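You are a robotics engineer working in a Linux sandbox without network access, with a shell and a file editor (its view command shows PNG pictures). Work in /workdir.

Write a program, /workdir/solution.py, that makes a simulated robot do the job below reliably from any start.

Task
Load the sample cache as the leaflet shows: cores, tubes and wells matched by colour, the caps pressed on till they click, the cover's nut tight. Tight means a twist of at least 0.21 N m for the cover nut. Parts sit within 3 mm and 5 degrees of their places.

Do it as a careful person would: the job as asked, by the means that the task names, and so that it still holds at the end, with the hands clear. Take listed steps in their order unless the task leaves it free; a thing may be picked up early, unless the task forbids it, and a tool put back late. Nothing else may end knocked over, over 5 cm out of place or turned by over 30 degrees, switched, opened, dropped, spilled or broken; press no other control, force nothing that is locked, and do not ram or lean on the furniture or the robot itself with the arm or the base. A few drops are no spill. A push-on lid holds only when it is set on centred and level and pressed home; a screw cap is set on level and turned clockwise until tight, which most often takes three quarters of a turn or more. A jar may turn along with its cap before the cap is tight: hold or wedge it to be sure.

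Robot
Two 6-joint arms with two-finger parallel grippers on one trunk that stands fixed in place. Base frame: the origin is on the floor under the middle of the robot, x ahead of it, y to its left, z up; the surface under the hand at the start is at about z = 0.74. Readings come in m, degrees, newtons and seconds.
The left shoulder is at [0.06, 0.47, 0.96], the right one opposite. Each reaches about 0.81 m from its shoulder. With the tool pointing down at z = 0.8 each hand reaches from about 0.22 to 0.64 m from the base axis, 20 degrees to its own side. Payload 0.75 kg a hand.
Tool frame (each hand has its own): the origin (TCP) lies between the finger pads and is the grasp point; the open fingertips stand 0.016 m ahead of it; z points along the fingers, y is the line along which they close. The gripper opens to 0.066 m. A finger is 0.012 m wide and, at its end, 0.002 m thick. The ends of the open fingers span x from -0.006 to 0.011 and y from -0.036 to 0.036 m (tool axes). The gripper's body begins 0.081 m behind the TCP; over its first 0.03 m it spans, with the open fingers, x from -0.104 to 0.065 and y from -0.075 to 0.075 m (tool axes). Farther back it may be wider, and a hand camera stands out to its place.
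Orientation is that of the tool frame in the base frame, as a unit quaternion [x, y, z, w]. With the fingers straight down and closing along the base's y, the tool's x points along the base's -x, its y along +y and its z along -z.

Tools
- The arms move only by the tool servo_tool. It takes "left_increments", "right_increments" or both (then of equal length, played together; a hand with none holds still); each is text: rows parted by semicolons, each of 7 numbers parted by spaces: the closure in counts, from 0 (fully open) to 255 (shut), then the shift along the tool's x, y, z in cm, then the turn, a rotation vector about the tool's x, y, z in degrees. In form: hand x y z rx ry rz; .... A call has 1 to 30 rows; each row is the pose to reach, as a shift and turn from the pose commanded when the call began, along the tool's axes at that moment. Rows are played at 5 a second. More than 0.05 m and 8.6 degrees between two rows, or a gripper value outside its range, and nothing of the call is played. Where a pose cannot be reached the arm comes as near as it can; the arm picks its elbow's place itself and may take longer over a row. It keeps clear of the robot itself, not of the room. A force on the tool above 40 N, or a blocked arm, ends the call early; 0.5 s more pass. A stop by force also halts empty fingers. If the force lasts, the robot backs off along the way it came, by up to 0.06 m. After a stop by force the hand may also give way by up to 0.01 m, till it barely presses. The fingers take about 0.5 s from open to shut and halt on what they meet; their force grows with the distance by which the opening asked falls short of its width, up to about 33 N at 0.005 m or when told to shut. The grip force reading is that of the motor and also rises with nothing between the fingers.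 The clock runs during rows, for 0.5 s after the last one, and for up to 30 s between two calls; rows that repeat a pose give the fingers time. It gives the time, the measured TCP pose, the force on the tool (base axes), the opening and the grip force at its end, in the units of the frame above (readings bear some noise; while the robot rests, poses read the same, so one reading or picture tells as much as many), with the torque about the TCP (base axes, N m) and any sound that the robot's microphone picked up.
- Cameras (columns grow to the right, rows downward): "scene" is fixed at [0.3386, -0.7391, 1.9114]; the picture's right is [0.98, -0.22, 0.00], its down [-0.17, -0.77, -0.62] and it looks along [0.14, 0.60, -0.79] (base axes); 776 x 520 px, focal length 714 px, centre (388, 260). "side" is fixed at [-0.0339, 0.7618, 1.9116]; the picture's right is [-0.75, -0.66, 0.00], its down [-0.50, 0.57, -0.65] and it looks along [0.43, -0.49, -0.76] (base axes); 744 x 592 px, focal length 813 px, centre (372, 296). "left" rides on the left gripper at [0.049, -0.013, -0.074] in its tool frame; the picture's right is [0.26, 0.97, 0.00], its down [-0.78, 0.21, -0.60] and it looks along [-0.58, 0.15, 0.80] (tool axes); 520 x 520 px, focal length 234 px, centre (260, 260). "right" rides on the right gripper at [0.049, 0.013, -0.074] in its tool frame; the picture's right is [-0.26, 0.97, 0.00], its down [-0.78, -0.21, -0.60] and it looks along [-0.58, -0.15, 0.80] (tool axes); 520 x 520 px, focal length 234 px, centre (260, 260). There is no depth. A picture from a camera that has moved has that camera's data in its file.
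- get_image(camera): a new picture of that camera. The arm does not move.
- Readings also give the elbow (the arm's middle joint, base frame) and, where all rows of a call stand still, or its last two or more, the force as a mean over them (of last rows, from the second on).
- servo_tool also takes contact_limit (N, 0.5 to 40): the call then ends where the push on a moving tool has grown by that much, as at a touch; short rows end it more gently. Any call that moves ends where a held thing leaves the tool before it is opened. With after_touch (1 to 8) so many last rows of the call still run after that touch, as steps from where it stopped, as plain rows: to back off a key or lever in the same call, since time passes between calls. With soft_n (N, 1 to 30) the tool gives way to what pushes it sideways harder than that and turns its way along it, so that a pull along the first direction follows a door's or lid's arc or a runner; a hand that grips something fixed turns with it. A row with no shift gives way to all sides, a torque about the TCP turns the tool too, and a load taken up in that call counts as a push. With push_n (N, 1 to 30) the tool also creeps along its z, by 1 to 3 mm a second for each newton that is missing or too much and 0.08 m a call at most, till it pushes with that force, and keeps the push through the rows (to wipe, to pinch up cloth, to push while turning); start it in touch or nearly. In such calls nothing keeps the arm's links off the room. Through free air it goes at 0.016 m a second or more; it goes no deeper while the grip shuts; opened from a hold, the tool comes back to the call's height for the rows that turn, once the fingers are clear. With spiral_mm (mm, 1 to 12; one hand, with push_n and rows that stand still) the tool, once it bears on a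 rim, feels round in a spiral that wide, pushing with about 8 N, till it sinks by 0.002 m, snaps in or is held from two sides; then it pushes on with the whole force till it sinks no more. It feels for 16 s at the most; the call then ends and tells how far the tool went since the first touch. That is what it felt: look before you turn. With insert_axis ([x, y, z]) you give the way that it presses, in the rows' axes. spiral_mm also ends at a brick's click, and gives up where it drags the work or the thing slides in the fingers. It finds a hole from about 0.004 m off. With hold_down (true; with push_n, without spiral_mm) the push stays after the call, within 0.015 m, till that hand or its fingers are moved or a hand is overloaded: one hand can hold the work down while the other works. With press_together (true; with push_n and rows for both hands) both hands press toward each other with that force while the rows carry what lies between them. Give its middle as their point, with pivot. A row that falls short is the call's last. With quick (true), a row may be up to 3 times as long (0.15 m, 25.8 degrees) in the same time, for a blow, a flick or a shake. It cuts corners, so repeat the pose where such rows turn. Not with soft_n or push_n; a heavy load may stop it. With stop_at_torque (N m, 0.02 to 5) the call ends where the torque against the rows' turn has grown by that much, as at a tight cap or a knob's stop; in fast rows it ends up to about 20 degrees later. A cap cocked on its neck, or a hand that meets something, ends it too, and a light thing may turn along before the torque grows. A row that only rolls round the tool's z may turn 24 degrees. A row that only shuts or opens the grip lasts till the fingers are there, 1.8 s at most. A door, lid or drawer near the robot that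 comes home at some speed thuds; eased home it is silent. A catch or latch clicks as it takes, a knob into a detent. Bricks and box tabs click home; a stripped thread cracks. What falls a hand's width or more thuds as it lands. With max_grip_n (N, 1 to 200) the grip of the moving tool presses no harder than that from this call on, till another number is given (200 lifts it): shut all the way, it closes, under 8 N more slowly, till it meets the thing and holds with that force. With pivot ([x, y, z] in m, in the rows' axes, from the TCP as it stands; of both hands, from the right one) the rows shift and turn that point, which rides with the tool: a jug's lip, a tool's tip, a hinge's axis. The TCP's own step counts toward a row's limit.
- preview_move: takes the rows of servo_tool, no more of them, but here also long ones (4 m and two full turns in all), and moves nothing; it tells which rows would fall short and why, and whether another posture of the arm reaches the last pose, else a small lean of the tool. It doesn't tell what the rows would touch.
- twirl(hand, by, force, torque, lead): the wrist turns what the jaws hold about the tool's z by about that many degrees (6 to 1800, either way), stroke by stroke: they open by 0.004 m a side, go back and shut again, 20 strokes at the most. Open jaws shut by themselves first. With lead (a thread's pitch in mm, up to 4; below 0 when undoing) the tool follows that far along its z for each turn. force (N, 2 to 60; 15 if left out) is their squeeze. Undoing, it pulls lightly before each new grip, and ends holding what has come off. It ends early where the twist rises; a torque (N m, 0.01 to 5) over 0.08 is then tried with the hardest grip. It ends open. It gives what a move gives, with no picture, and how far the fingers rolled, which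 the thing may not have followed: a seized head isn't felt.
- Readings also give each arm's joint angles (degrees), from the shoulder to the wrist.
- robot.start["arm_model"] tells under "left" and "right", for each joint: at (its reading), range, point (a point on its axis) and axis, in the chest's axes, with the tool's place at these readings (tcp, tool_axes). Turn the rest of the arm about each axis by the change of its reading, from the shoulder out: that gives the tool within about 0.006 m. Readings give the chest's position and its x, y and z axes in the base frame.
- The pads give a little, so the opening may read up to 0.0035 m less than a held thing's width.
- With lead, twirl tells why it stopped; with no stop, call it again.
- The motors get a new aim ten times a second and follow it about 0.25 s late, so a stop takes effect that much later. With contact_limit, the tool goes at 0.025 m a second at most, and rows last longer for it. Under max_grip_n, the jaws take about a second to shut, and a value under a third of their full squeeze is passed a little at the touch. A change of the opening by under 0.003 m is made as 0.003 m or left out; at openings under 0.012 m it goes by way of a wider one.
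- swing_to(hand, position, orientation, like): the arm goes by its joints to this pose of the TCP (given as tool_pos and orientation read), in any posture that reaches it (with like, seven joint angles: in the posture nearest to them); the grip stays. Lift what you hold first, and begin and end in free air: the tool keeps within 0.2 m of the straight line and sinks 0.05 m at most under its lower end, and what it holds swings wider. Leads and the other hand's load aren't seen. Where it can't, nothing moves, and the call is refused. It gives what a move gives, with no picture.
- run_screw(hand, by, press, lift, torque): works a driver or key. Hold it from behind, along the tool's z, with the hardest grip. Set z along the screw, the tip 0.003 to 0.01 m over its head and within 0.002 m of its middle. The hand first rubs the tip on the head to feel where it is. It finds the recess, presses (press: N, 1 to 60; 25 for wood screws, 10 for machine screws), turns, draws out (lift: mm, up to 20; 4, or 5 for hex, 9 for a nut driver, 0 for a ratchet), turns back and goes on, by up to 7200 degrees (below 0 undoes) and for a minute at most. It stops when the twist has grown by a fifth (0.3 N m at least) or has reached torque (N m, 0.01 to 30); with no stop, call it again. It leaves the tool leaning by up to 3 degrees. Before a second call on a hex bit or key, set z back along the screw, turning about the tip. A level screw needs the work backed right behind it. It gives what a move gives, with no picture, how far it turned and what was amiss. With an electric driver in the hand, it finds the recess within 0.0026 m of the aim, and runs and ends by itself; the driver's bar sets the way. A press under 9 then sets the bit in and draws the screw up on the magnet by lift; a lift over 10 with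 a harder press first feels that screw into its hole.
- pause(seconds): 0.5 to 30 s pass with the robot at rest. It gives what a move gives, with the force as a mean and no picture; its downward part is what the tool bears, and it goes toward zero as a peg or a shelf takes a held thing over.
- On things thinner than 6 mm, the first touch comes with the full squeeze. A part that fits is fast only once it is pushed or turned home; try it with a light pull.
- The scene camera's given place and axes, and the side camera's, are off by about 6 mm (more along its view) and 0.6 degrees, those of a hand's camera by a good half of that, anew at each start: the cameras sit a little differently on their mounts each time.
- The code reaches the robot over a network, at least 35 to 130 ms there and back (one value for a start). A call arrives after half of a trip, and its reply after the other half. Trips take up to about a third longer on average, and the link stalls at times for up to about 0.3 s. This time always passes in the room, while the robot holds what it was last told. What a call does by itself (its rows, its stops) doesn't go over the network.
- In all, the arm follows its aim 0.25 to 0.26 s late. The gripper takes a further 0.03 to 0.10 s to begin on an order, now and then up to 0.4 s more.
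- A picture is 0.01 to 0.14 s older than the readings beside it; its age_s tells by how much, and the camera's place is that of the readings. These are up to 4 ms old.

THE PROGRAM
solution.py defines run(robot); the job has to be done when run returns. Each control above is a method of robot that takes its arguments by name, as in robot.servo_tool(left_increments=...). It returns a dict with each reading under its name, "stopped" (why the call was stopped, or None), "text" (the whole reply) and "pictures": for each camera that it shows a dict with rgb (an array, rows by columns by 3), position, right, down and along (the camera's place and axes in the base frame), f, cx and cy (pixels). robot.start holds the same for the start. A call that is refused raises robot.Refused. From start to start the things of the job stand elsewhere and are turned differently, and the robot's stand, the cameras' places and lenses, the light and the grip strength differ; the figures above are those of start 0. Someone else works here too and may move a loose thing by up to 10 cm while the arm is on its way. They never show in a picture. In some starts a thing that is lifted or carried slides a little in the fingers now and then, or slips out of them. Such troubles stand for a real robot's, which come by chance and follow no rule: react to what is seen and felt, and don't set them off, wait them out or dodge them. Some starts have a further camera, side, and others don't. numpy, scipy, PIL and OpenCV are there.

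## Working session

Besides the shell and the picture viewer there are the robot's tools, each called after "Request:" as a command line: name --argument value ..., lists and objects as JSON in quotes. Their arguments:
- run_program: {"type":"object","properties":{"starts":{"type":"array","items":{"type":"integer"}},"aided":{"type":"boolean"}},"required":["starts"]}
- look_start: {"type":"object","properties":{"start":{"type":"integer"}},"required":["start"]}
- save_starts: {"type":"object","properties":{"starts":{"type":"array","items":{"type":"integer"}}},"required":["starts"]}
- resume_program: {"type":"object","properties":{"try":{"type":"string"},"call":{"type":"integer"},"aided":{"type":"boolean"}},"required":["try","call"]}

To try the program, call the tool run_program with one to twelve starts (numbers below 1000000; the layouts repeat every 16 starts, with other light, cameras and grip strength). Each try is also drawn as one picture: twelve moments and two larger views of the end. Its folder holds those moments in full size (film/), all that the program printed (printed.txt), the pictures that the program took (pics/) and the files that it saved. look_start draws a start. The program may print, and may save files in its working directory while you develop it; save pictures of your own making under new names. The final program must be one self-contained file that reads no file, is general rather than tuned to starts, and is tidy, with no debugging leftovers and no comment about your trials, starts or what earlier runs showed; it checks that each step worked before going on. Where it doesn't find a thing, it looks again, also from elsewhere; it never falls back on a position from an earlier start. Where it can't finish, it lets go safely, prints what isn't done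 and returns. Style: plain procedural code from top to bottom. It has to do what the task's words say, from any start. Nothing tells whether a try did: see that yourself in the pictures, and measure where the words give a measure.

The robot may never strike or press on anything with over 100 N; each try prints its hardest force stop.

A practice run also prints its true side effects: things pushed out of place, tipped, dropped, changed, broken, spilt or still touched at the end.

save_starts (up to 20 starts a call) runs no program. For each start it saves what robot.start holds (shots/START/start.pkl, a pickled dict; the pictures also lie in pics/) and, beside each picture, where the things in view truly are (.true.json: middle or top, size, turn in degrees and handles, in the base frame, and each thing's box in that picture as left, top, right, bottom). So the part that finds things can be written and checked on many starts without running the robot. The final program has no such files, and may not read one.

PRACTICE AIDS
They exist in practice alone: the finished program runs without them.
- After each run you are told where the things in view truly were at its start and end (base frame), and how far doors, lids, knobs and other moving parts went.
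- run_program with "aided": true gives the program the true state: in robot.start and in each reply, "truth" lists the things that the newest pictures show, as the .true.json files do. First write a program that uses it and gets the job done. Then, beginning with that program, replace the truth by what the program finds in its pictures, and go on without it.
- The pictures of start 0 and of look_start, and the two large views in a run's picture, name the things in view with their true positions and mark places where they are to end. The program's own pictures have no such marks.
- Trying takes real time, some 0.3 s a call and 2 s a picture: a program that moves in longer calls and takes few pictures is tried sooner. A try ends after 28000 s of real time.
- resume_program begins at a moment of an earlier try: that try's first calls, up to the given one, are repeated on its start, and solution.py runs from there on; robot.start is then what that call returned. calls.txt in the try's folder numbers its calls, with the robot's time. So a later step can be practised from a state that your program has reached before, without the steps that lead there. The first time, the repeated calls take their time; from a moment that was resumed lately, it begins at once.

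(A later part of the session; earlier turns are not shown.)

```bash
cd /workdir; cat src/e.py src/b.py
```

```text
# ---------------------------------------------------------------- getting about

HOME = np.array([0.30, 0.0, TABLE_Z])
SIDE = {"left": 1, "right": -1}
ROOMY, TIGHT = 6 * MM, 2 * MM


def raised(hand, q, height):
    """The joints for the same pose so much higher, drawn in a little where the arm is too short."""
    p, axes = pose(hand, q)
    inward = unit((SHOULDER[hand] - p) * [1, 1, 0])
    for pull in (0, 0.1, 0.2, 0.4, 0.7):
        higher = solve(hand, p + height * (UP + pull * inward), axes, q)
        if higher is not None and np.abs(higher - q).max() < 50 * DEG and higher[4] * np.sign(q[4]) > 10 * DEG:
            return higher
    return None


def lifted(hand, q, height):
    """As raised, but by the shoulder alone where the wrist would have to flip."""
    if height <= 0:
        return q
    higher = raised(hand, q, height)
    return q - [0, height / np.linalg.norm((pose(hand, q)[0] - SHOULDER[hand])[:2]), 0, 0, 0, 0] if higher is None else higher


def rise(hand, height, step=0.015):
    return line(hand, *pose(hand, lifted(hand, arm[hand]["q"], height)), step=step)


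def drawn_in(hand, q):
    """The joints for the same pose nearer to the arm's own side, if it can be had."""
    p, axes = pose(hand, q)
    nearer = solve(hand, p + [0, 0.1 * SIDE[hand], 0], axes, q)
    return q if nearer is None or abs(p[1]) > 0.2 or np.abs(nearer - q).max() > 40 * DEG else nearer


def route(hand, goal):
    """Two poses to swing between, over the present one and over the goal; beside them if the other arm is in the way."""
    body, around = hand_body(hand)[::2], surroundings(hand)
    ends, best = (arm[hand]["q"], goal), None
    for aside in (False, True):
        for level in TABLE_Z + np.array([0.075, 0.11, 0.15, 0.19, 0.24]):
            rises = ((q, level - placed(hand, q, body)[:, 2].min()) for q in ends)
            a, b = (lifted(hand, q, height) if height > 8 * MM else q for q, height in rises)
            if aside:
                a, b = drawn_in(hand, a), drawn_in(hand, b)
            steps = np.linspace(a, b, int(np.abs(b - a).max() / (3 * DEG)) + 2)
            climbs = (placed(hand, q, body) for q in np.linspace(ends, [a, b], 5)[1:].reshape(-1, 6))
            least = min(*(clearance(placed(hand, q, body), around) for q in steps),
                        *(clearance(points, around) if aside else arm_gap(points, around[1]) for points in climbs))
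            if best is None or least > best[2] + 3 * MM:
                best = a, b, least
            if least > 15 * MM:
                return a, b
    if best[2] < 10 * MM: say('  NOTE tight route', hand, round(best[2] / MM), link['robot'].n)
    return best[:2]


def travel(hand, goal):
    """Go up, across and down to the joint readings `goal`; the other hand makes room first if it is empty."""
    if load_of(OTHER[hand]) is None:
        park(OTHER[hand])
    a, b = route(hand, goal)
    if a is not arm[hand]["q"] and line(hand, *pose(hand, a), step=0.025)["stopped"]:
        return False
    if not swing(hand, b, b is goal):
        return False
    return b is goal or not line(hand, *pose(hand, goal), step=0.02)["stopped"]


def park(hand):
    """Take a hand out of the way."""
    p = np.array([0.29, 0.36 * SIDE[hand], 1.0])
    if np.linalg.norm(pose(hand)[0] - p) > 0.03:
        a, b = route(hand, solve(hand, p, tool_axes(heading_to(hand, p), 0)))
        if a is not arm[hand]["q"]:
            line(hand, *pose(hand, a), step=0.025)
        swing(hand, b, False)


def strain(q):
    """A cost for postures that are stretched, twisted or near a straight wrist, on the scale of room round the hand."""
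    degrees = np.abs(q) / DEG
    return (max(42 - degrees[2], 0) * 0.1 + max(40 - degrees[4], 0) * 0.08 + degrees[3] * 0.008 + degrees[5] * 0.003) * MM


def best_pose(hand, choices, body, around, roomy=ROOMY, tight=TIGHT):
    """Of the choices (cost, place, axes), the one with the most room for its cost: its score and its joints."""
    reached = []
    for cost, p, axes in choices:
        if axes[2, 2] < -0.55 and abs(axes[2, 1]) < 0.21:
            q = solve(hand, p, axes)
            if q is not None and abs(q[4]) > 18 * DEG:
                reached.append((cost + strain(q), q))
    best = -np.inf, None
    for cost, q in sorted(reached, key=lambda entry: entry[0]):
        if roomy - cost <= best[0]:
            break
        least = min(clearance(placed(hand, q, body), around), roomy)
        if least >= tight and least - cost > best[0] and raised(hand, q, 0.025) is not None:
            best = least - cost, q
    return best


def viewpoint(hand, target, heading, distance, height, skip=None):
    """Joints that bring the camera about so far from the target and so high over it, looking along about this heading."""
    choices = []
    for swerve in np.arange(-180, 180, 12) * DEG:
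        for farther in (1, 1.25, 1.5):
            eye = target + farther * (height * UP - distance * about_z(heading + swerve)[:, 0])
            line_of_sight = target + np.outer([-0.015, 0, 0.015], UP)
            covered = sum(hidden((line_of_sight - p) @ axes, (eye - p) @ axes, body, 3 * MM).sum() for body, p, axes in bodies(skip))
            for less in (0, 14 * DEG):
                axes = tool_axes(heading + swerve, np.arctan2(distance, height) - 24 * DEG - less)
                cost = (abs(swerve) * 5 + less * 4 + (farther - 1) * 8 + covered * 2) * MM
                choices.append((cost, eye - axes @ CAMERA_PLACE[hand], axes))
    around = surroundings(hand, (0.03, 0, -0.03, -0.06, -0.09) if load_of(OTHER[hand]) else (0,))
    return best_pose(hand, choices, hand_body(hand)[::2], around, 25 * MM, 15 * MM)[1]


# ---------------------------------------------------------------- choosing grips

# The part's axis crosses the fingers here, near their tips; and so far below the part's top, best first.
GRIP_POINT = np.array([0, 0, 12]) * MM
GRIP_DEPTHS = {"tube": (15, 10), "core": (12,), "cap": (14, 10), "spacer": (15,), "cover": (5,), "nut": (8.5,)}
SPINS = [about_z(angle) for angle in np.arange(0, 360, 10) * DEG]


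def tool_choices(grip, targets):
    """The tool poses that bring a part held as `grip` to one of the targets (cost, place, axes), spun at will."""
    choices = []
    for cost, p, part_axes in targets:
        for spin in SPINS:
            axes = part_axes @ spin @ grip["axes"].T
            choices.append((cost, p - axes @ grip["p"], axes))
    return choices


def grips(part, leans):
    """Ways to hold a part, each as its pose in the tool's frame, cheapest first."""
    kind, found = part["kind"], []
    depths = list(GRIP_DEPTHS[kind])
    if not upright(part) and LENGTH[kind] > 0.03:
        depths += [LENGTH[kind] / MM * share for share in (0.4, 0.55, 0.7, 0.85)]
    for lean in leans:
        for rank, depth in enumerate(depths):
            axes = tool_axes(0, lean * DEG).T
            cost = (0.025 * abs(min(abs(lean), 180 - abs(lean)) - 12) + 0.6 * (lean < 0) + 0.3 * rank) * MM
            found.append({"cost": cost, "axes": axes, "p": GRIP_POINT - axes[:, 2] * (LENGTH[kind] - depth * MM)})
    return sorted(found, key=lambda grip: grip["cost"])


def upright(part):
    return part_pose(part)[1][2, 2] > np.cos(5 * DEG)


def pick_pose(hand, part, grip, around, near=None):
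    """The best way to take a part with this grip; with `near`, of those that are turned about as at these joints."""
    lifts = (0,) if upright(part) else (0, 2 * MM, 4 * MM)
    choices = tool_choices(grip, [(0.4 * lift, part["p"] + lift * UP, axes_along(part["axes"][:, 2])) for lift in lifts])
    if near is not None:
        choices = [choice for choice in choices if np.trace(choice[2].T @ pose(hand, near)[1]) > 1 + 2 * np.cos(16 * DEG)]
    return best_pose(hand, choices, hand_points(WIDTH[part["kind"]] + 10 * MM), around, tight=TIGHT if near is None else 0)


def drop_pose(hand, kind, grip, targets, around):
    return best_pose(hand, tool_choices(grip, targets), hand_points(WIDTH[kind] + 7 * MM), around)


def plan_move(part, targets, leans, hands=HANDS):
    """The hand, the grip and the joints to pick a part with so that it can be put at one of the targets, or None."""
    best = {"score": -np.inf}
    for hand in sorted(hands, key=lambda h: np.linalg.norm(part["p"] - SHOULDER[h])):
        if np.linalg.norm((part["p"] - SHOULDER[hand])[:2]) > 0.8:
            continue
        around = bodies(part), None
        for grip in grips(part, leans):
            if ROOMY - grip["cost"] <= best["score"] + 0.5 * MM:
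                break
            score, q = pick_pose(hand, part, grip, around)
            if score - grip["cost"] > best["score"]:
                score = min(score, drop_pose(hand, part["kind"], grip, targets, around)[0]) - grip["cost"]
                if score > best["score"]:
                    best = {"score": score, "hand": hand, "grip": grip, "q": q}
    return best if "hand" in best else None


# ---------------------------------------------------------------- the things and the room between them

TABLE_Z, BOARD_Z, HOLDER_Z = 0.740, 0.748, 0.764
PLATFORM_X, PLATFORM_Z = 0.2, 0.83
COLOURS = ("red", "green", "black")

# A shape is a list of parallel cylinders: x, y, radius, bottom, top. SHAPES are what is seen, BODIES what is touched.
WELLS = {colour: 35 * MM * about_z(i * 120 * DEG)[:, 0] for i, colour in enumerate(COLOURS)}
SHAPES = {kind: np.array(rows) * MM for kind, rows in {
    "base": [[0, 0, 54, 32, 32], [0, 0, 4, 32, 105]] + [[*well[:2] / MM, 16.4, 32.55, 32.55] for well in WELLS.values()],
    "tube": [[0, 0, 9.6, 0, 59.3], [0, 0, 9.4, 59.3, 70.4], [0, 0, 7.2, 70.4, 70.4]],
    "core": [[0, 0, 5.8, 0, 58]],
    "cap": [[0, 0, 12, 0, 23.8]],
    "spacer": [[0, 0, 7.9, 0, 61.3], [0, 0, 4.2, 61.3, 61.3]],
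    "cover": [[0, 0, 50, 4, 4], [0, 0, 12.5, 4, 16.3], [0, 0, 4.2, 16.3, 16.3]],
    "nut": [[0, 0, 16.5, 16, 16], [0, 0, 6.5, 16, 16], [0, 0, 4.2, 16, 16]]}.items()}
BODIES = {kind: np.array(rows) * MM for kind, rows in {
    "base": [[0, 0, 54, 0, 32], [0, 0, 4, 32, 125]], "tube": [[0, 0, 9.6, 0, 70.4]], "core": [[0, 0, 5.8, 0, 58]],
    "cap": [[0, 0, 12, 0, 23.8]], "spacer": [[0, 0, 7.9, 0, 61.3]], "cover": [[0, 0, 50, 0, 4], [0, 0, 12.5, 4, 16.3]],
    "nut": [[0, 0, 16.5, 0, 16]]}.items()}
LENGTH = {kind: body[-1, 4] for kind, body in BODIES.items()}
WIDTH = {kind: 2 * body[-1, 2] for kind, body in BODIES.items()}
BASE_HEIGHT, STUD_TOP = BODIES["base"][0, 4], TABLE_Z + BODIES["base"][1, 4]

# The hand in mm. A finger's cross-sections: z, the span in x and the span outwards from the opening. Then its boxes.
FINGER_SECTIONS = ((17, -2.5, 7.5, 0, 2), (-34, -21.5, 19, 3.2, 25), (-46, -27, 28, 4, 29), (-72, -20, 20, 5, 29))
HAND_BOXES = (((-24, 24), (-77, 77), (-102, -71)), ((30, 65), (-36, 36), (-100, -67)),
              ((-116, -20), (-28, 28), (-138, -91)), ((-42, 30), (-40, 40), (-215, -100)))

MAP_LOW, MAP_HIGH, MAP_CELL = np.array([0.1, -0.65]), np.array([0.85, 0.65]), 2.5 * MM

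# A part's pose is in the "room", in a hand or on the "base", as its frame says; with no frame its place is not known.
KIT = {"tube": COLOURS, "core": COLOURS, "cap": [None] * 3, "spacer": [None], "cover": [None], "nut": [None]}
parts = [{"kind": kind, "colour": colour, "frame": None, "misses": 0} for kind, colours in KIT.items() for colour in colours]
base_places = []
room = {}


def base_pose():
    x, y, yaw = base_places[-1]
    return np.array([x, y, TABLE_Z]), about_z(yaw)


def part_pose(part):
    if part["frame"] == "room":
        return part["p"], part["axes"]
    p, axes = base_pose() if part["frame"] == "base" else pose(part["frame"])
    return p + axes @ part["p"], axes @ part["axes"]


def put(part, frame, p, axes):
    """Note a part's pose in the room as one that rides with this frame."""
    origin, frame_axes = part_pose({"frame": frame, "p": np.zeros(3), "axes": np.eye(3)})
    part.update(frame=frame, p=(p - origin) @ frame_axes, axes=frame_axes.T @ axes)


def load_of(hand):
    return next((part for part in parts if part["frame"] == hand), None)


def axes_along(direction):
    """Axes with z along this direction and y level."""
    return about_z(np.arctan2(direction[1], direction[0])) @ about_y(np.arccos(np.clip(direction[2], -1, 1)))


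def bodies(skip=None):
    """The body and pose of the base and of every part."""
    found = [(BODIES[part["kind"]], *part_pose(part)) for part in parts if part["frame"] and part is not skip]
    return found + [(BODIES["base"], *base_pose())] if base_places else found


def floor_at(points, layer="floor"):
    """The height under these points: of the hard "ground", or of the "floor" with all that is heaped on it."""
    if layer not in room:
        return np.full(points.shape[:-1], TABLE_Z)
    cells = np.clip(np.rint((points[..., :2] - MAP_LOW) / MAP_CELL).astype(int), 0, np.array(room[layer].shape) - 1)
    return room[layer][cells[..., 0], cells[..., 1]]


def hand_pieces(opening):
    """The hand as convex pieces of eight corners each, in the tool's frame; the first six are the fingers."""
    pieces = []
    for side in (-1, 1):
        sections = [[(x, side * (opening / 2 / MM + y), z) for x in (x0, x1) for y in (y0, y1)]
                    for z, x0, x1, y0, y1 in FINGER_SECTIONS]
        pieces += [near + far for near, far in zip(sections, sections[1:])]
    pieces += [[(x, y, z) for z in zs for x in xs for y in ys] for xs, ys, zs in HAND_BOXES]
    return np.array(pieces) * MM


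def hand_points(opening):
    """Points all over the hand's surface, close together on the fingers."""
    points = []
    for i, piece in enumerate(hand_pieces(opening)):
        corners = piece.reshape(2, 2, 2, 3)
        spacing = np.array([4, 9, 9] if i < 6 else [14, 14, 14]) * MM
        counts = (np.linalg.norm(piece[[4, 2, 1]] - piece[0], axis=1) / spacing).astype(int) + 2
        shares = np.stack(np.meshgrid(*[np.linspace(0, 1, n) for n in counts], indexing="ij"), -1).reshape(-1, 3)
        shares = shares[(shares % 1 == 0).any(1)]
        a, b, c = (np.c_[1 - share, share] for share in shares.T)
        points.append(np.einsum("na,nb,nc,abcd->nd", a, b, c, corners))
    return np.vstack(points)


def body_points(body):
    angles = np.arange(12) * 30 * DEG
    return np.array([(radius * np.cos(a), radius * np.sin(a), z) for _, _, radius, bottom, top in body
                     for z in np.linspace(bottom, top, 4) for a in angles])


def distance_to(points, body, p, axes):
    """How far each point lies outside of a body; below zero inside."""
    local = (points - p) @ axes
    off_axis = np.hypot(local[..., 0], local[..., 1])
    nearest = np.inf
    for _, _, radius, bottom, top in body:
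        out, over = off_axis - radius, np.maximum(bottom - local[..., 2], local[..., 2] - top)
        nearest = np.minimum(nearest, np.where((out > 0) & (over > 0), np.hypot(out, over), np.maximum(out, over)))
    return nearest


def hand_body(hand):
    """Points of the hand and of what it holds, in the tool's frame."""
    points = hand_points(arm[hand]["opening"])
    load = load_of(hand)
    return points if load is None else np.vstack([points, load["p"] + body_points(BODIES[load["kind"]]) @ load["axes"].T])


def placed(hand, q, body):
    """The points of a hand's body in the room, and points round its forearm."""
    p, axes = pose(hand, q)
    _, _, joint_axes, joints = chain(hand, q)
    across = np.array([joint_axes[2], np.cross(joint_axes[2], joint_axes[3])])
    forearm = np.linspace(joints[2], joints[3], 12)[:, None] + 0.04 * np.vstack([across, -across])
    return np.vstack([p + body @ axes.T, forearm.reshape(-1, 3)])


def surroundings(hand, shifts=(0,)):
    """What a hand has to keep clear of: the things, and the other arm at these heights from where it is."""
    other = OTHER[hand]
    points = placed(other, arm[other]["q"], hand_body(other))
    return bodies(load_of(hand)), cKDTree(np.vstack([points + shift * UP for shift in shifts]))


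def arm_gap(points, other):
    return other.query(points[::3], distance_upper_bound=0.06)[0].min() - 0.025


def clearance(points, around):
    """The least room round these points; room over the floor counts threefold, as it is better known."""
    solids, other = around
    least = 3 * (points[:, 2] - floor_at(points)).min()
    low = points[points[:, 2] < TABLE_Z + 0.25]
    if len(low):
        corner, far_corner = low.min(0), low.max(0)
        for body, p, axes in solids:
            middle = p + axes[:, 2] * body[-1, 4] / 2
            if np.linalg.norm(middle - np.clip(middle, corner, far_corner)) < np.hypot(body[0, 2], body[-1, 4] / 2) + 0.02:
                least = min(least, distance_to(low, body, p, axes).min())
    return least if other is None else min(least, arm_gap(points, other))
```

```bash
cd /workdir; cat src/i.py src/g.py; cat dev/lib3.py dev/m5.py dev/m4.py dev/dbg.py
```

```text
# ---------------------------------------------------------------- the nut

PITCH, NUT_DOWN_Z, TWIST = 1.25 * MM, TABLE_Z + 110 * MM, 0.35
STROKE = 150 * DEG


def round_nut(hand, foot, spin):
    """The joints that have the fingers round the nut from straight above, with the last joint at `spin`; None if too far."""
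    p = np.r_[base_pose()[0][:2], foot + 20 * MM]
    q = solve(hand, p, tool_axes(heading_to(hand, p), 0))
    return None if q is None else np.r_[q[:5], spin]


def hover_over_nut(hand, foot):
    """Bring the hand just over the nut, ready for a stroke, and look at the base from there; tells whether that worked."""
    for _ in range(3):
        q, was = round_nut(hand, foot + 0.04, -STROKE), base_pose()[0]
        if q is None:
            return False
        if travel(hand, q) and see_base(look(hand), True):
            if np.linalg.norm(base_pose()[0] - was) < 5 * MM:
                return True
        elif find_base(hand, True) and np.linalg.norm(base_pose()[0] - was) < 5 * MM:
            return travel(hand, q)
    return False


def twist_home(hand):
    """Turn on in small steps till the twist is well over what counts as tight; gives that twist, or 0 if it does not come."""
    for _ in range(16):
        reply = roll(hand, 3 * DEG, 1 * DEG)
        say('   twist', round(arm[hand]['q'][5] / DEG, 1), reply[hand + '_moment'], reply[hand + '_wrist_force'], arm[hand]['opening'], tr(parts[-1]))
        if reply[hand + "_moment"][2] > TWIST:
            return reply[hand + "_moment"][2]
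    return 0


def tighten(nut):
    """Run the nut down its stud stroke by stroke and twist it home; gives the twist, or 0 if it is not down and tight."""
    hand = nearer_hand(base_pose()[0])
    foot, resisted, twist = seat_of(nut)[2], False, 0
    if not hover_over_nut(hand, foot):
        return 0
    set_fingers(hand, 0.043)
    line(hand, *pose(hand, round_nut(hand, foot + 0.03, -STROKE)))
    for _ in range(16):
        close_in(hand, *pose(hand, round_nut(hand, foot, -STROKE)), 0.008)
        set_fingers(hand, 0)
        if not 0.024 < arm[hand]["opening"] < 0.036:
            break
        if resisted:
            twist = twist_home(hand)
        else:
            reply = roll(hand, 2 * STROKE, 12 * DEG, stop_at_torque=0.2)
        resisted = not resisted and bool(reply["stopped"])
        foot = max(foot - PITCH * (arm[hand]["q"][5] + STROKE) / (2 * np.pi), NUT_DOWN_Z)
        say('  stroke', round((arm[hand]['q'][5] + STROKE) / DEG), reply[hand + '_moment'], reply[hand + '_wrist_force'], arm[hand]['opening'], round(foot, 4), (pose(hand)[0] - pose(hand, round_nut(hand, foot, 0))[0]) / MM, tr(nut))
        set_fingers(hand, 0.043)
        if twist:
            break
        roll(hand, -STROKE - arm[hand]["aim"][5], 23 * DEG)
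        if resisted:
            swing(hand, round_nut(hand, foot, -STROKE))
    set_fingers(hand, 0.043)
    rise(hand, 0.05)
    return twist if twist and nut_is_down(nut, hand) else 0


def nut_is_down(nut, hand):
    """Look from the side whether the nut has come down onto the cover."""
    foot = np.r_[base_pose()[0][:2], NUT_DOWN_Z]
    for swerve in (0.7, -0.7, 0):
        view = look_from(hand, foot, swerve, 0.14, 0.1, nut)
        if view and see_base(view, True):
            foot[:2] = base_pose()[0][:2]
            spread = np.r_[np.array([0.5, 0.5, 2]) * MM, [1 * DEG] * 3]
            fits = [fit_shape([aim_view(view)], nut, foot + lift * MM * UP, np.eye(3), spread, (4, 3, 2, 1.5))
                    for lift in range(0, 10, 3)]
            fit = max(fits, key=lambda fit: fit["score"])
            say('  down?', [(round(float(f['score']), 2), round((f['p'][2] - NUT_DOWN_Z) / MM, 1)) for f in fits])
            if fit["support"] > 0.5 and fit["p"][2] < NUT_DOWN_Z + 2.5 * MM:
                return True
    return False


# ---------------------------------------------------------------- the job


def get_ready():
    """Find everything, bring the base within easy reach and calibrate both arms on it; tells whether that worked."""
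    for hand in HANDS:
        park(hand)
    look_round()
    if not base_places or not base_at_home():
        return False
    for hand in HANDS:
        calibrate_arm(hand)
    look_round()
    return True


def load_cache():
    """Mount the parts in the leaflet's order, of each kind the handiest first; tells whether all are in place."""
    for kind in SEATS:
        waiting = [part for part in parts if part["kind"] == kind and part["frame"] != "base"]
        while waiting:
            part = min(waiting, key=lambda part: np.linalg.norm(part["p"] - HOME) + 1 - upright(part) if part["frame"] else 9)
            if kind in ("tube", "core", "cap"):
                taken = [other["well"] for other in parts if other["kind"] == kind and other["frame"] == "base"]
                part["well"] = part["colour"] or next(colour for colour in COLOURS if colour not in taken)
            if not mount(part):
                return False
            waiting = [other for other in waiting if other is not part]
    return True


def run(robot):
    link["robot"] = robot
    note(robot.start)
    twist = 0
    try:
        if get_ready() and load_cache():
            twist = tighten(parts[-1])
    except robot.Refused as refusal:
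        print("The robot refused a move: %s" % refusal)
    for hand in HANDS:
        if load_of(hand):
            set_aside(load_of(hand))
        park(hand)
    missing = [" ".join(filter(None, (part["colour"], part["kind"]))) for part in parts if part["frame"] != "base"]
    if missing:
        print("Not done. Not in place: " + ", ".join(missing) + ".")
    elif not twist:
        print("Not done. The cover nut is not known to be tight.")
    else:
        print("The cache is loaded, the caps have clicked and the nut is twisted down with %.2f N m." % twist)


# ---------------------------------------------------------------- the base

# Camera places (for the left hand; mirrored for the right) with the hand's heading and lean, to see all of the table.
SURVEY = (((0.26, 0.20, 1.05), -10, 8), ((0.28, 0.02, 1.05), 0, 14), ((0.35, 0.03, 0.98), 0, 10), ((0.38, 0, 0.99), -5, 35),
          ((0.37, 0.11, 1.0), 0, 30), ((0.36, 0.20, 0.98), -10, 6), ((0.48, 0.22, 0.99), -18, 18), ((0.36, 0.25, 1.0), 0, 28),
          ((0.50, 0.39, 0.99), -30, 14), ((0.36, 0.39, 1.0), -12, 27))
# Heading, lean and roll of the hand for the looks at the base that calibrate an arm.
CALIBRATION = ((0, 0, 0), (50, 30, 0), (0, 15, -90), (0, 30, -155), (0, 55, 0), (-50, 30, 0), (0, 15, 140))


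def survey(hand):
    """Pictures of this hand's half of the table."""
    views = []
    for eye, heading, lean in SURVEY:
        axes = tool_axes(SIDE[hand] * heading * DEG, lean * DEG)
        q = solve(hand, np.array(eye) * [1, SIDE[hand], 1] - axes @ CAMERA_PLACE[hand], axes)
        if q is not None:
            travel(hand, q)
            views.append(look(hand))
            see_base(views[-1])
    return views


def calibrate_arm(hand):
    for heading, lean, roll in CALIBRATION:
        top = base_pose()[0] + BASE_HEIGHT * UP
        axes = tool_axes(heading_to(hand, top) + SIDE[hand] * heading * DEG, lean * DEG) @ about_z(SIDE[hand] * roll * DEG)
        q = solve(hand, top - (0.145 + 0.0006 * lean) * axes[:, 2], axes)
        if q is not None:
            travel(hand, q)
            see_base(look(hand))


def look_from(hand, target, swerve=0.0, distance=0.09, height=0.15, skip=None):
    """A view of the target from a place that the hand can get to, or None."""
    q = viewpoint(hand, target, heading_to(hand, target) + swerve, distance, height, skip)
    if q is None:
        return None
    travel(hand, q)
    return look(hand)


def nearer_hand(p):
    return "left" if p[1] > 0 else "right"


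def find_base(hand, moved=False):
    """Look at the base afresh, and from farther off and with the other hand if it is not where it was."""
    for looker, swerve, far in ((hand, 0, 1), (hand, 0.6, 1.7), (OTHER[hand], 0, 1.7), (hand, -0.6, 1.7)):
        view = look_from(looker, base_pose()[0] + 0.05 * UP, swerve, 0.1 * far, 0.15 * far)
        if view and see_base(view, moved):
            return True
    return False


def drag_way():
    """Points from the base to its home, over bare table and clear of the parts."""
    start = base_pose()[0]
    rim = 0.054 * np.array([spin[:, 0] for spin in SPINS])
    loose = [(BODIES[part["kind"]], *part_pose(part)) for part in parts if part["frame"] == "room"]
    gap = ndimage.distance_transform_edt(room["floor"] < TABLE_Z + 4 * MM) * MAP_CELL
    best = (-np.inf,)
    for bend in plan_grid((0.3, -0.2), (0.52, 0.26), 0.02).reshape(-1, 2):
        way = np.array([start, np.r_[bend, TABLE_Z], HOME])
        points = np.vstack([np.linspace(a, b, 14) for a, b in zip(way, way[1:])])[:, None] + rim
        cells = np.rint((points[..., :2] - MAP_LOW) / MAP_CELL).astype(int)
        least = gap[cells[..., 0], cells[..., 1]].min(1)
        for solid in loose:
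            if np.linalg.norm(points[:, 0] - solid[1], axis=1).min() < 0.2:
                least = np.minimum(least, distance_to(points + 0.01 * UP, *solid).min(1))
        length = np.linalg.norm(np.diff(way, axis=0), axis=1).sum()
        score = np.minimum(least, 0.02).mean() + np.minimum(least[2:], 0.015).min() - 0.04 * length
        if score > best[0]:
            best = score, way
    way = best[1]
    return [start] + [p for a, b in zip(way, way[1:]) if np.linalg.norm(b - a) > 0.005
                      for p in np.linspace(a, b, int(np.linalg.norm(b - a) / 0.03) + 2)[1:]]


def drag_plan(way):
    """The hand and its joints along the way that hold the stud as low as there is room."""
    body, best = hand_points(0.02), (-np.inf, None, None)
    loose = [(BODIES[part["kind"]], *part_pose(part)) for part in parts if part["frame"] == "room"]
    for hand in HANDS:
        for height in (0.06, 0.075, 0.09, 0.105):
            for swerve in np.array([0, 20, -20, 40, -40]) * DEG:
                path = []
                for p in way:
                    lean = np.interp(np.linalg.norm((p - SHOULDER[hand])[:2]), [0.56, 0.73], [20, 45]) * DEG
                    axes = tool_axes(heading_to(hand, p) + swerve, lean)
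                    path.append(solve(hand, p + height * UP + 2 * MM * axes[:, 2], axes))
                cost = 0.1 * height + 2 * MM * abs(swerve) + 0.02 * np.linalg.norm(way[0] - SHOULDER[hand])
                if all(q is not None for q in path) and 0.008 - cost > best[0]:
                    least = min(0.008, clearance(placed(hand, path[0], body), (bodies(), None)) + 2 * MM,
                                *(clearance(placed(hand, q, body), (loose, None)) for q in path[1:]))
                    if least - cost > best[0]:
                        best = least - cost, hand, path
    return best[1:]


def drag_base():
    """Take the base by its stud and slide it towards its home, where both hands reach it from above."""
    way = drag_way()
    hand, path = drag_plan(way)
    if hand is None:
        return
    travel(hand, lifted(hand, path[0], 0.085))
    if not see_base(look(hand)) or np.linalg.norm(base_pose()[0] - way[0]) > 4 * MM:
        find_base(hand)
        return
    set_fingers(hand, 0.024)
    line(hand, *pose(hand, path[0]), step=0.012)
    set_fingers(hand, 0)
    lag = np.zeros(6)
    for q, last, p in zip(path[1:], way, way[1:]):
        if not 5 * MM < arm[hand]["opening"] < 11 * MM:
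            break
        force = 10 * unit(p - last) + 5 * UP
        stopped = play(hand, [press(hand, q, pose(hand, q)[0], force, q - arm[hand]["q"]) + lag] * 2, step=0.008)["stopped"]
        lag[0] += 0.6 * (q - arm[hand]["q"])[0]
        if stopped:
            break
    relax(hand)
    p = pose(hand)[0]
    base_places.append(np.r_[p[:2], base_places[-1][2]])
    set_fingers(hand, 0.024)
    rise(hand, TABLE_Z + 0.155 - p[2])
    set_fingers(hand, FULL_OPENING)
    find_base(hand, True)


def base_at_home():
    for _ in range(5):
        if np.linalg.norm(base_pose()[0] - HOME) < 0.025:
            return True
        drag_base()
    return np.linalg.norm(base_pose()[0] - HOME) < 0.05
exec(open('/workdir/dev/lib2.py').read())
def say(*a): print(*a)
DEBUG=False
def q_of(d,name,near):
    hand=name.split('_')[1]; J=json.load(open(f'/workdir/runs/{d}/pics/{name}.json'))
    C=np.array([J['right'],J['down'],J['along']]).T; u,_,vt=np.linalg.svd(C); C=u@vt
    A=C@CAMERA_AXES[hand].T; p=np.array(J['position'])-A@CAMERA_PLACE[hand]
    return inverse(hand,p,A,near),J
def view_of(d,name,J):
    return make_view(name.split('_')[1],dict(J,rgb=cv2.imread(f'/workdir/runs/{d}/pics/{name}.png')[...,::-1].copy()))
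NAMES={'red tube':('tube','red'),'green tube':('tube','green'),'black tube':('tube','black'),'red sandstone core':('core','red'),'green olivine core':('core','green'),'black basalt core':('core','black'),'seal cap':('cap',None),'brass spacer':('spacer',None),'cache cover':('cover',None),'cover nut':('nut',None)}
DEBUG=False
def known():
    K=link.setdefault('known',{}); rs=[link['robot'].start] if not K else []
    for r in rs+[l[3] for l in LOG[link.get('kn',0):] if l[1]=='get_image']+[l[3] for l in LOG[-1:]]:
        for t in r.get('truth') or []:
            if t['name']=='seal cap': K.setdefault('caps',[]).append(t); K['caps']=K['caps'][-12:]
            else: K[t['name']]=t
    link['kn']=len(LOG); return K
def truth_of(part):
    K=known()
    if 'cache base' not in K or not part['frame']: return None
    off=np.r_[base_pose()[0][:2]-K['cache base']['centre'][:2],0]; c=middle_of(part)
    C=K.get('caps',[]) if part['kind']=='cap' else [t for n,t in K.items() if NAMES.get(n)==(part['kind'],part['colour'])]
    if not C: return None
    t=min(C,key=lambda t:np.linalg.norm(t['centre']+off-c)); return (t['centre']+off-c)/MM,t,K['cache base']
def tr(part):
    r=truth_of(part)
    return 'truth %s tilt %s z %s base %s %s'%(np.round(r[0],1),r[1]['tilt'],r[1]['foot_top_z'],r[2]['centre'][:2],r[2]['yaw']) if r else ''
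def stock_report():
    out=[]
    for p in parts:
        r=truth_of(p) if base_places else None
        out.append('%s%s:%s'%((p['colour'] or '')[:1],p['kind'],p['frame'] and ('%.2f/%s'%(p['dbg'][3],'%.1f'%np.linalg.norm(r[0]) if r else '?') if p['frame']=='room' else p['frame'])))
    return ' '.join(out)+' call %d'%link['robot'].n
def main():
    link['kn']=0
    if restore(): link['kn']=0; ok=True
    else: ok=get_ready()
    held=[p for p in parts if p['frame'] in HANDS]
    ok=ok and all(mount(p) for p in held) and load_cache()
    if ok:
        say('== tighten call',link['robot'].n); checkpoint(); ok=tighten(parts[-1])
    for hand in HANDS:
        if load_of(hand): set_aside(load_of(hand))
        park(hand)
    say('RESULT',ok,[(p['colour'],p['kind']) for p in parts if p['frame']!='base']); print('RESULT',ok)

_pick_up=pick_up
def pick_up(part):
    _pick_up(part)
    if part['frame'] in HANDS and 'tested' not in part:
        rng=link.setdefault('rng',np.random.default_rng(int(abs(link['robot'].start['left_tool_pos'][0])*1e6)+int(link['robot'].start['pictures']['left']['rgb'].sum())))
        part['tested']=True
        if rng.random()<0.42:
            hand=part['frame']; h=rng.uniform(0,0.035)
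            if h>0.005: rise(hand,h)
            say('  NOTE test release',part['kind'],part['colour'],round(h,3),link['robot'].n)
            set_fingers(hand,WIDTH[part['kind']]+6*MM); set_fingers(hand,0)
NAMES={'red tube':('tube','red'),'green tube':('tube','green'),'black tube':('tube','black'),'red sandstone core':('core','red'),'green olivine core':('core','green'),'black basalt core':('core','black'),'seal cap':('cap',None),'brass spacer':('spacer',None),'cache cover':('cover',None),'cover nut':('nut',None)}
DEBUG=False
def known():
    K=link.setdefault('known',{}); rs=[link['robot'].start] if not K else []
    for r in rs+[l[3] for l in LOG[link.get('kn',0):] if l[1]=='get_image']+[l[3] for l in LOG[-1:]]:
        for t in r.get('truth') or []:
            if t['name']=='seal cap': K.setdefault('caps',[]).append(t); K['caps']=K['caps'][-12:]
            else: K[t['name']]=t
    link['kn']=len(LOG); return K
def truth_of(part):
    K=known()
    if 'cache base' not in K or not part['frame']: return None
    off=np.r_[base_pose()[0][:2]-K['cache base']['centre'][:2],0]; c=middle_of(part)
    C=K.get('caps',[]) if part['kind']=='cap' else [t for n,t in K.items() if NAMES.get(n)==(part['kind'],part['colour'])]
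    if not C: return None
    t=min(C,key=lambda t:np.linalg.norm(t['centre']+off-c)); return (t['centre']+off-c)/MM,t,K['cache base']
def tr(part):
    r=truth_of(part)
    return 'truth %s tilt %s z %s base %s %s'%(np.round(r[0],1),r[1]['tilt'],r[1]['foot_top_z'],r[2]['centre'][:2],r[2]['yaw']) if r else ''
def stock_report():
    out=[]
    for p in parts:
        r=truth_of(p) if base_places else None
        out.append('%s%s:%s'%((p['colour'] or '')[:1],p['kind'],p['frame'] and ('%.2f/%s'%(p['dbg'][3],'%.1f'%np.linalg.norm(r[0]) if r else '?') if p['frame']=='room' else p['frame'])))
    return ' '.join(out)+' call %d'%link['robot'].n
def main():
    link['kn']=0
    if restore(): link['kn']=0; ok=True
    else: ok=get_ready()
    held=[p for p in parts if p['frame'] in HANDS]
    ok=ok and all(mount(p) for p in held) and load_cache()
    if ok:
        say('== tighten call',link['robot'].n); checkpoint(); ok=tighten(parts[-1])
    for hand in HANDS:
        if load_of(hand): set_aside(load_of(hand))
        park(hand)
    say('RESULT',ok,[(p['colour'],p['kind']) for p in parts if p['frame']!='base']); print('RESULT',ok)

# ======== development harness
import pickle, time, traceback
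np.set_printoptions(precision=2, suppress=True, linewidth=200)
LOG = []
OUT = open('out.txt', 'w')
def say(*a):
    print(*a, file=OUT, flush=True)
class Spy:
    def __init__(s, robot):
        s.robot = robot; s.start = robot.start; s.Refused = robot.Refused; s.n = 0; s.t0 = time.time()
    def __getattr__(s, name):
        def call(**kw):
            r = getattr(s.robot, name)(**kw); s.n += 1
            q = {k: v for k, v in r.items() if k != 'pictures'}
            q['pictures'] = {c: {k: v for k, v in P.items() if k != 'rgb'} for c, P in r.get('pictures', {}).items()}
            LOG.append((s.n, name, kw, q, {h: {k: (v.copy() if isinstance(v, np.ndarray) else v) for k, v in arm[h].items() if k in ('q', 'aim', 'error', 'opening', 'closure')} for h in HANDS}))
            if r.get('stopped'): say('  !', s.n, name, r['stopped'][:200])
            extra = [l for l in r['text'].split('\n') if l and not l.startswith(('time', 'left_', 'right_', 'chest', 'left joints', 'right joints', 'stop'))]
            if extra and name != 'get_image': say('  >', s.n, name, extra)
            return r
        return call
def true(name):
    r = link['robot'].get_image(camera='scene')
    return [t for t in r['truth'] if t['name'] == name]
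def checkpoint():
    import os
    os.makedirs('ck',exist_ok=True)
    pickle.dump((arm,parts,base_places,sightings,{k:v for k,v in room.items() if k!='views'},{k:v for k,v in link.items() if k!='robot'}),open('ck/%d.pkl'%link['robot'].n,'wb'))
def restore():
    if link['robot'].start['time']<1: return False
    f=open('/workdir/dev/resume.txt').read().strip(); a,p,b,s,r,l=pickle.load(open(f,'rb'))
    for h in HANDS: arm[h].update(a[h])
    parts[:]=p; base_places[:]=b; sightings[:]=s; room.update(r); link.update(l); link['robot'].n=int(f.split('/')[-1][:-4]); return True
def run(robot):
    link['robot'] = Spy(robot); note(robot.start)
    try:
        main()
    except Exception:
        say(traceback.format_exc()); print(traceback.format_exc()[-600:])
    finally:
        pickle.dump((LOG, {h: arm[h]['error'] for h in HANDS}, base_places, link.get('keep')), open('log.pkl', 'wb'))
        say('calls', link['robot'].n, 'real', round(time.time() - link['robot'].t0))
```

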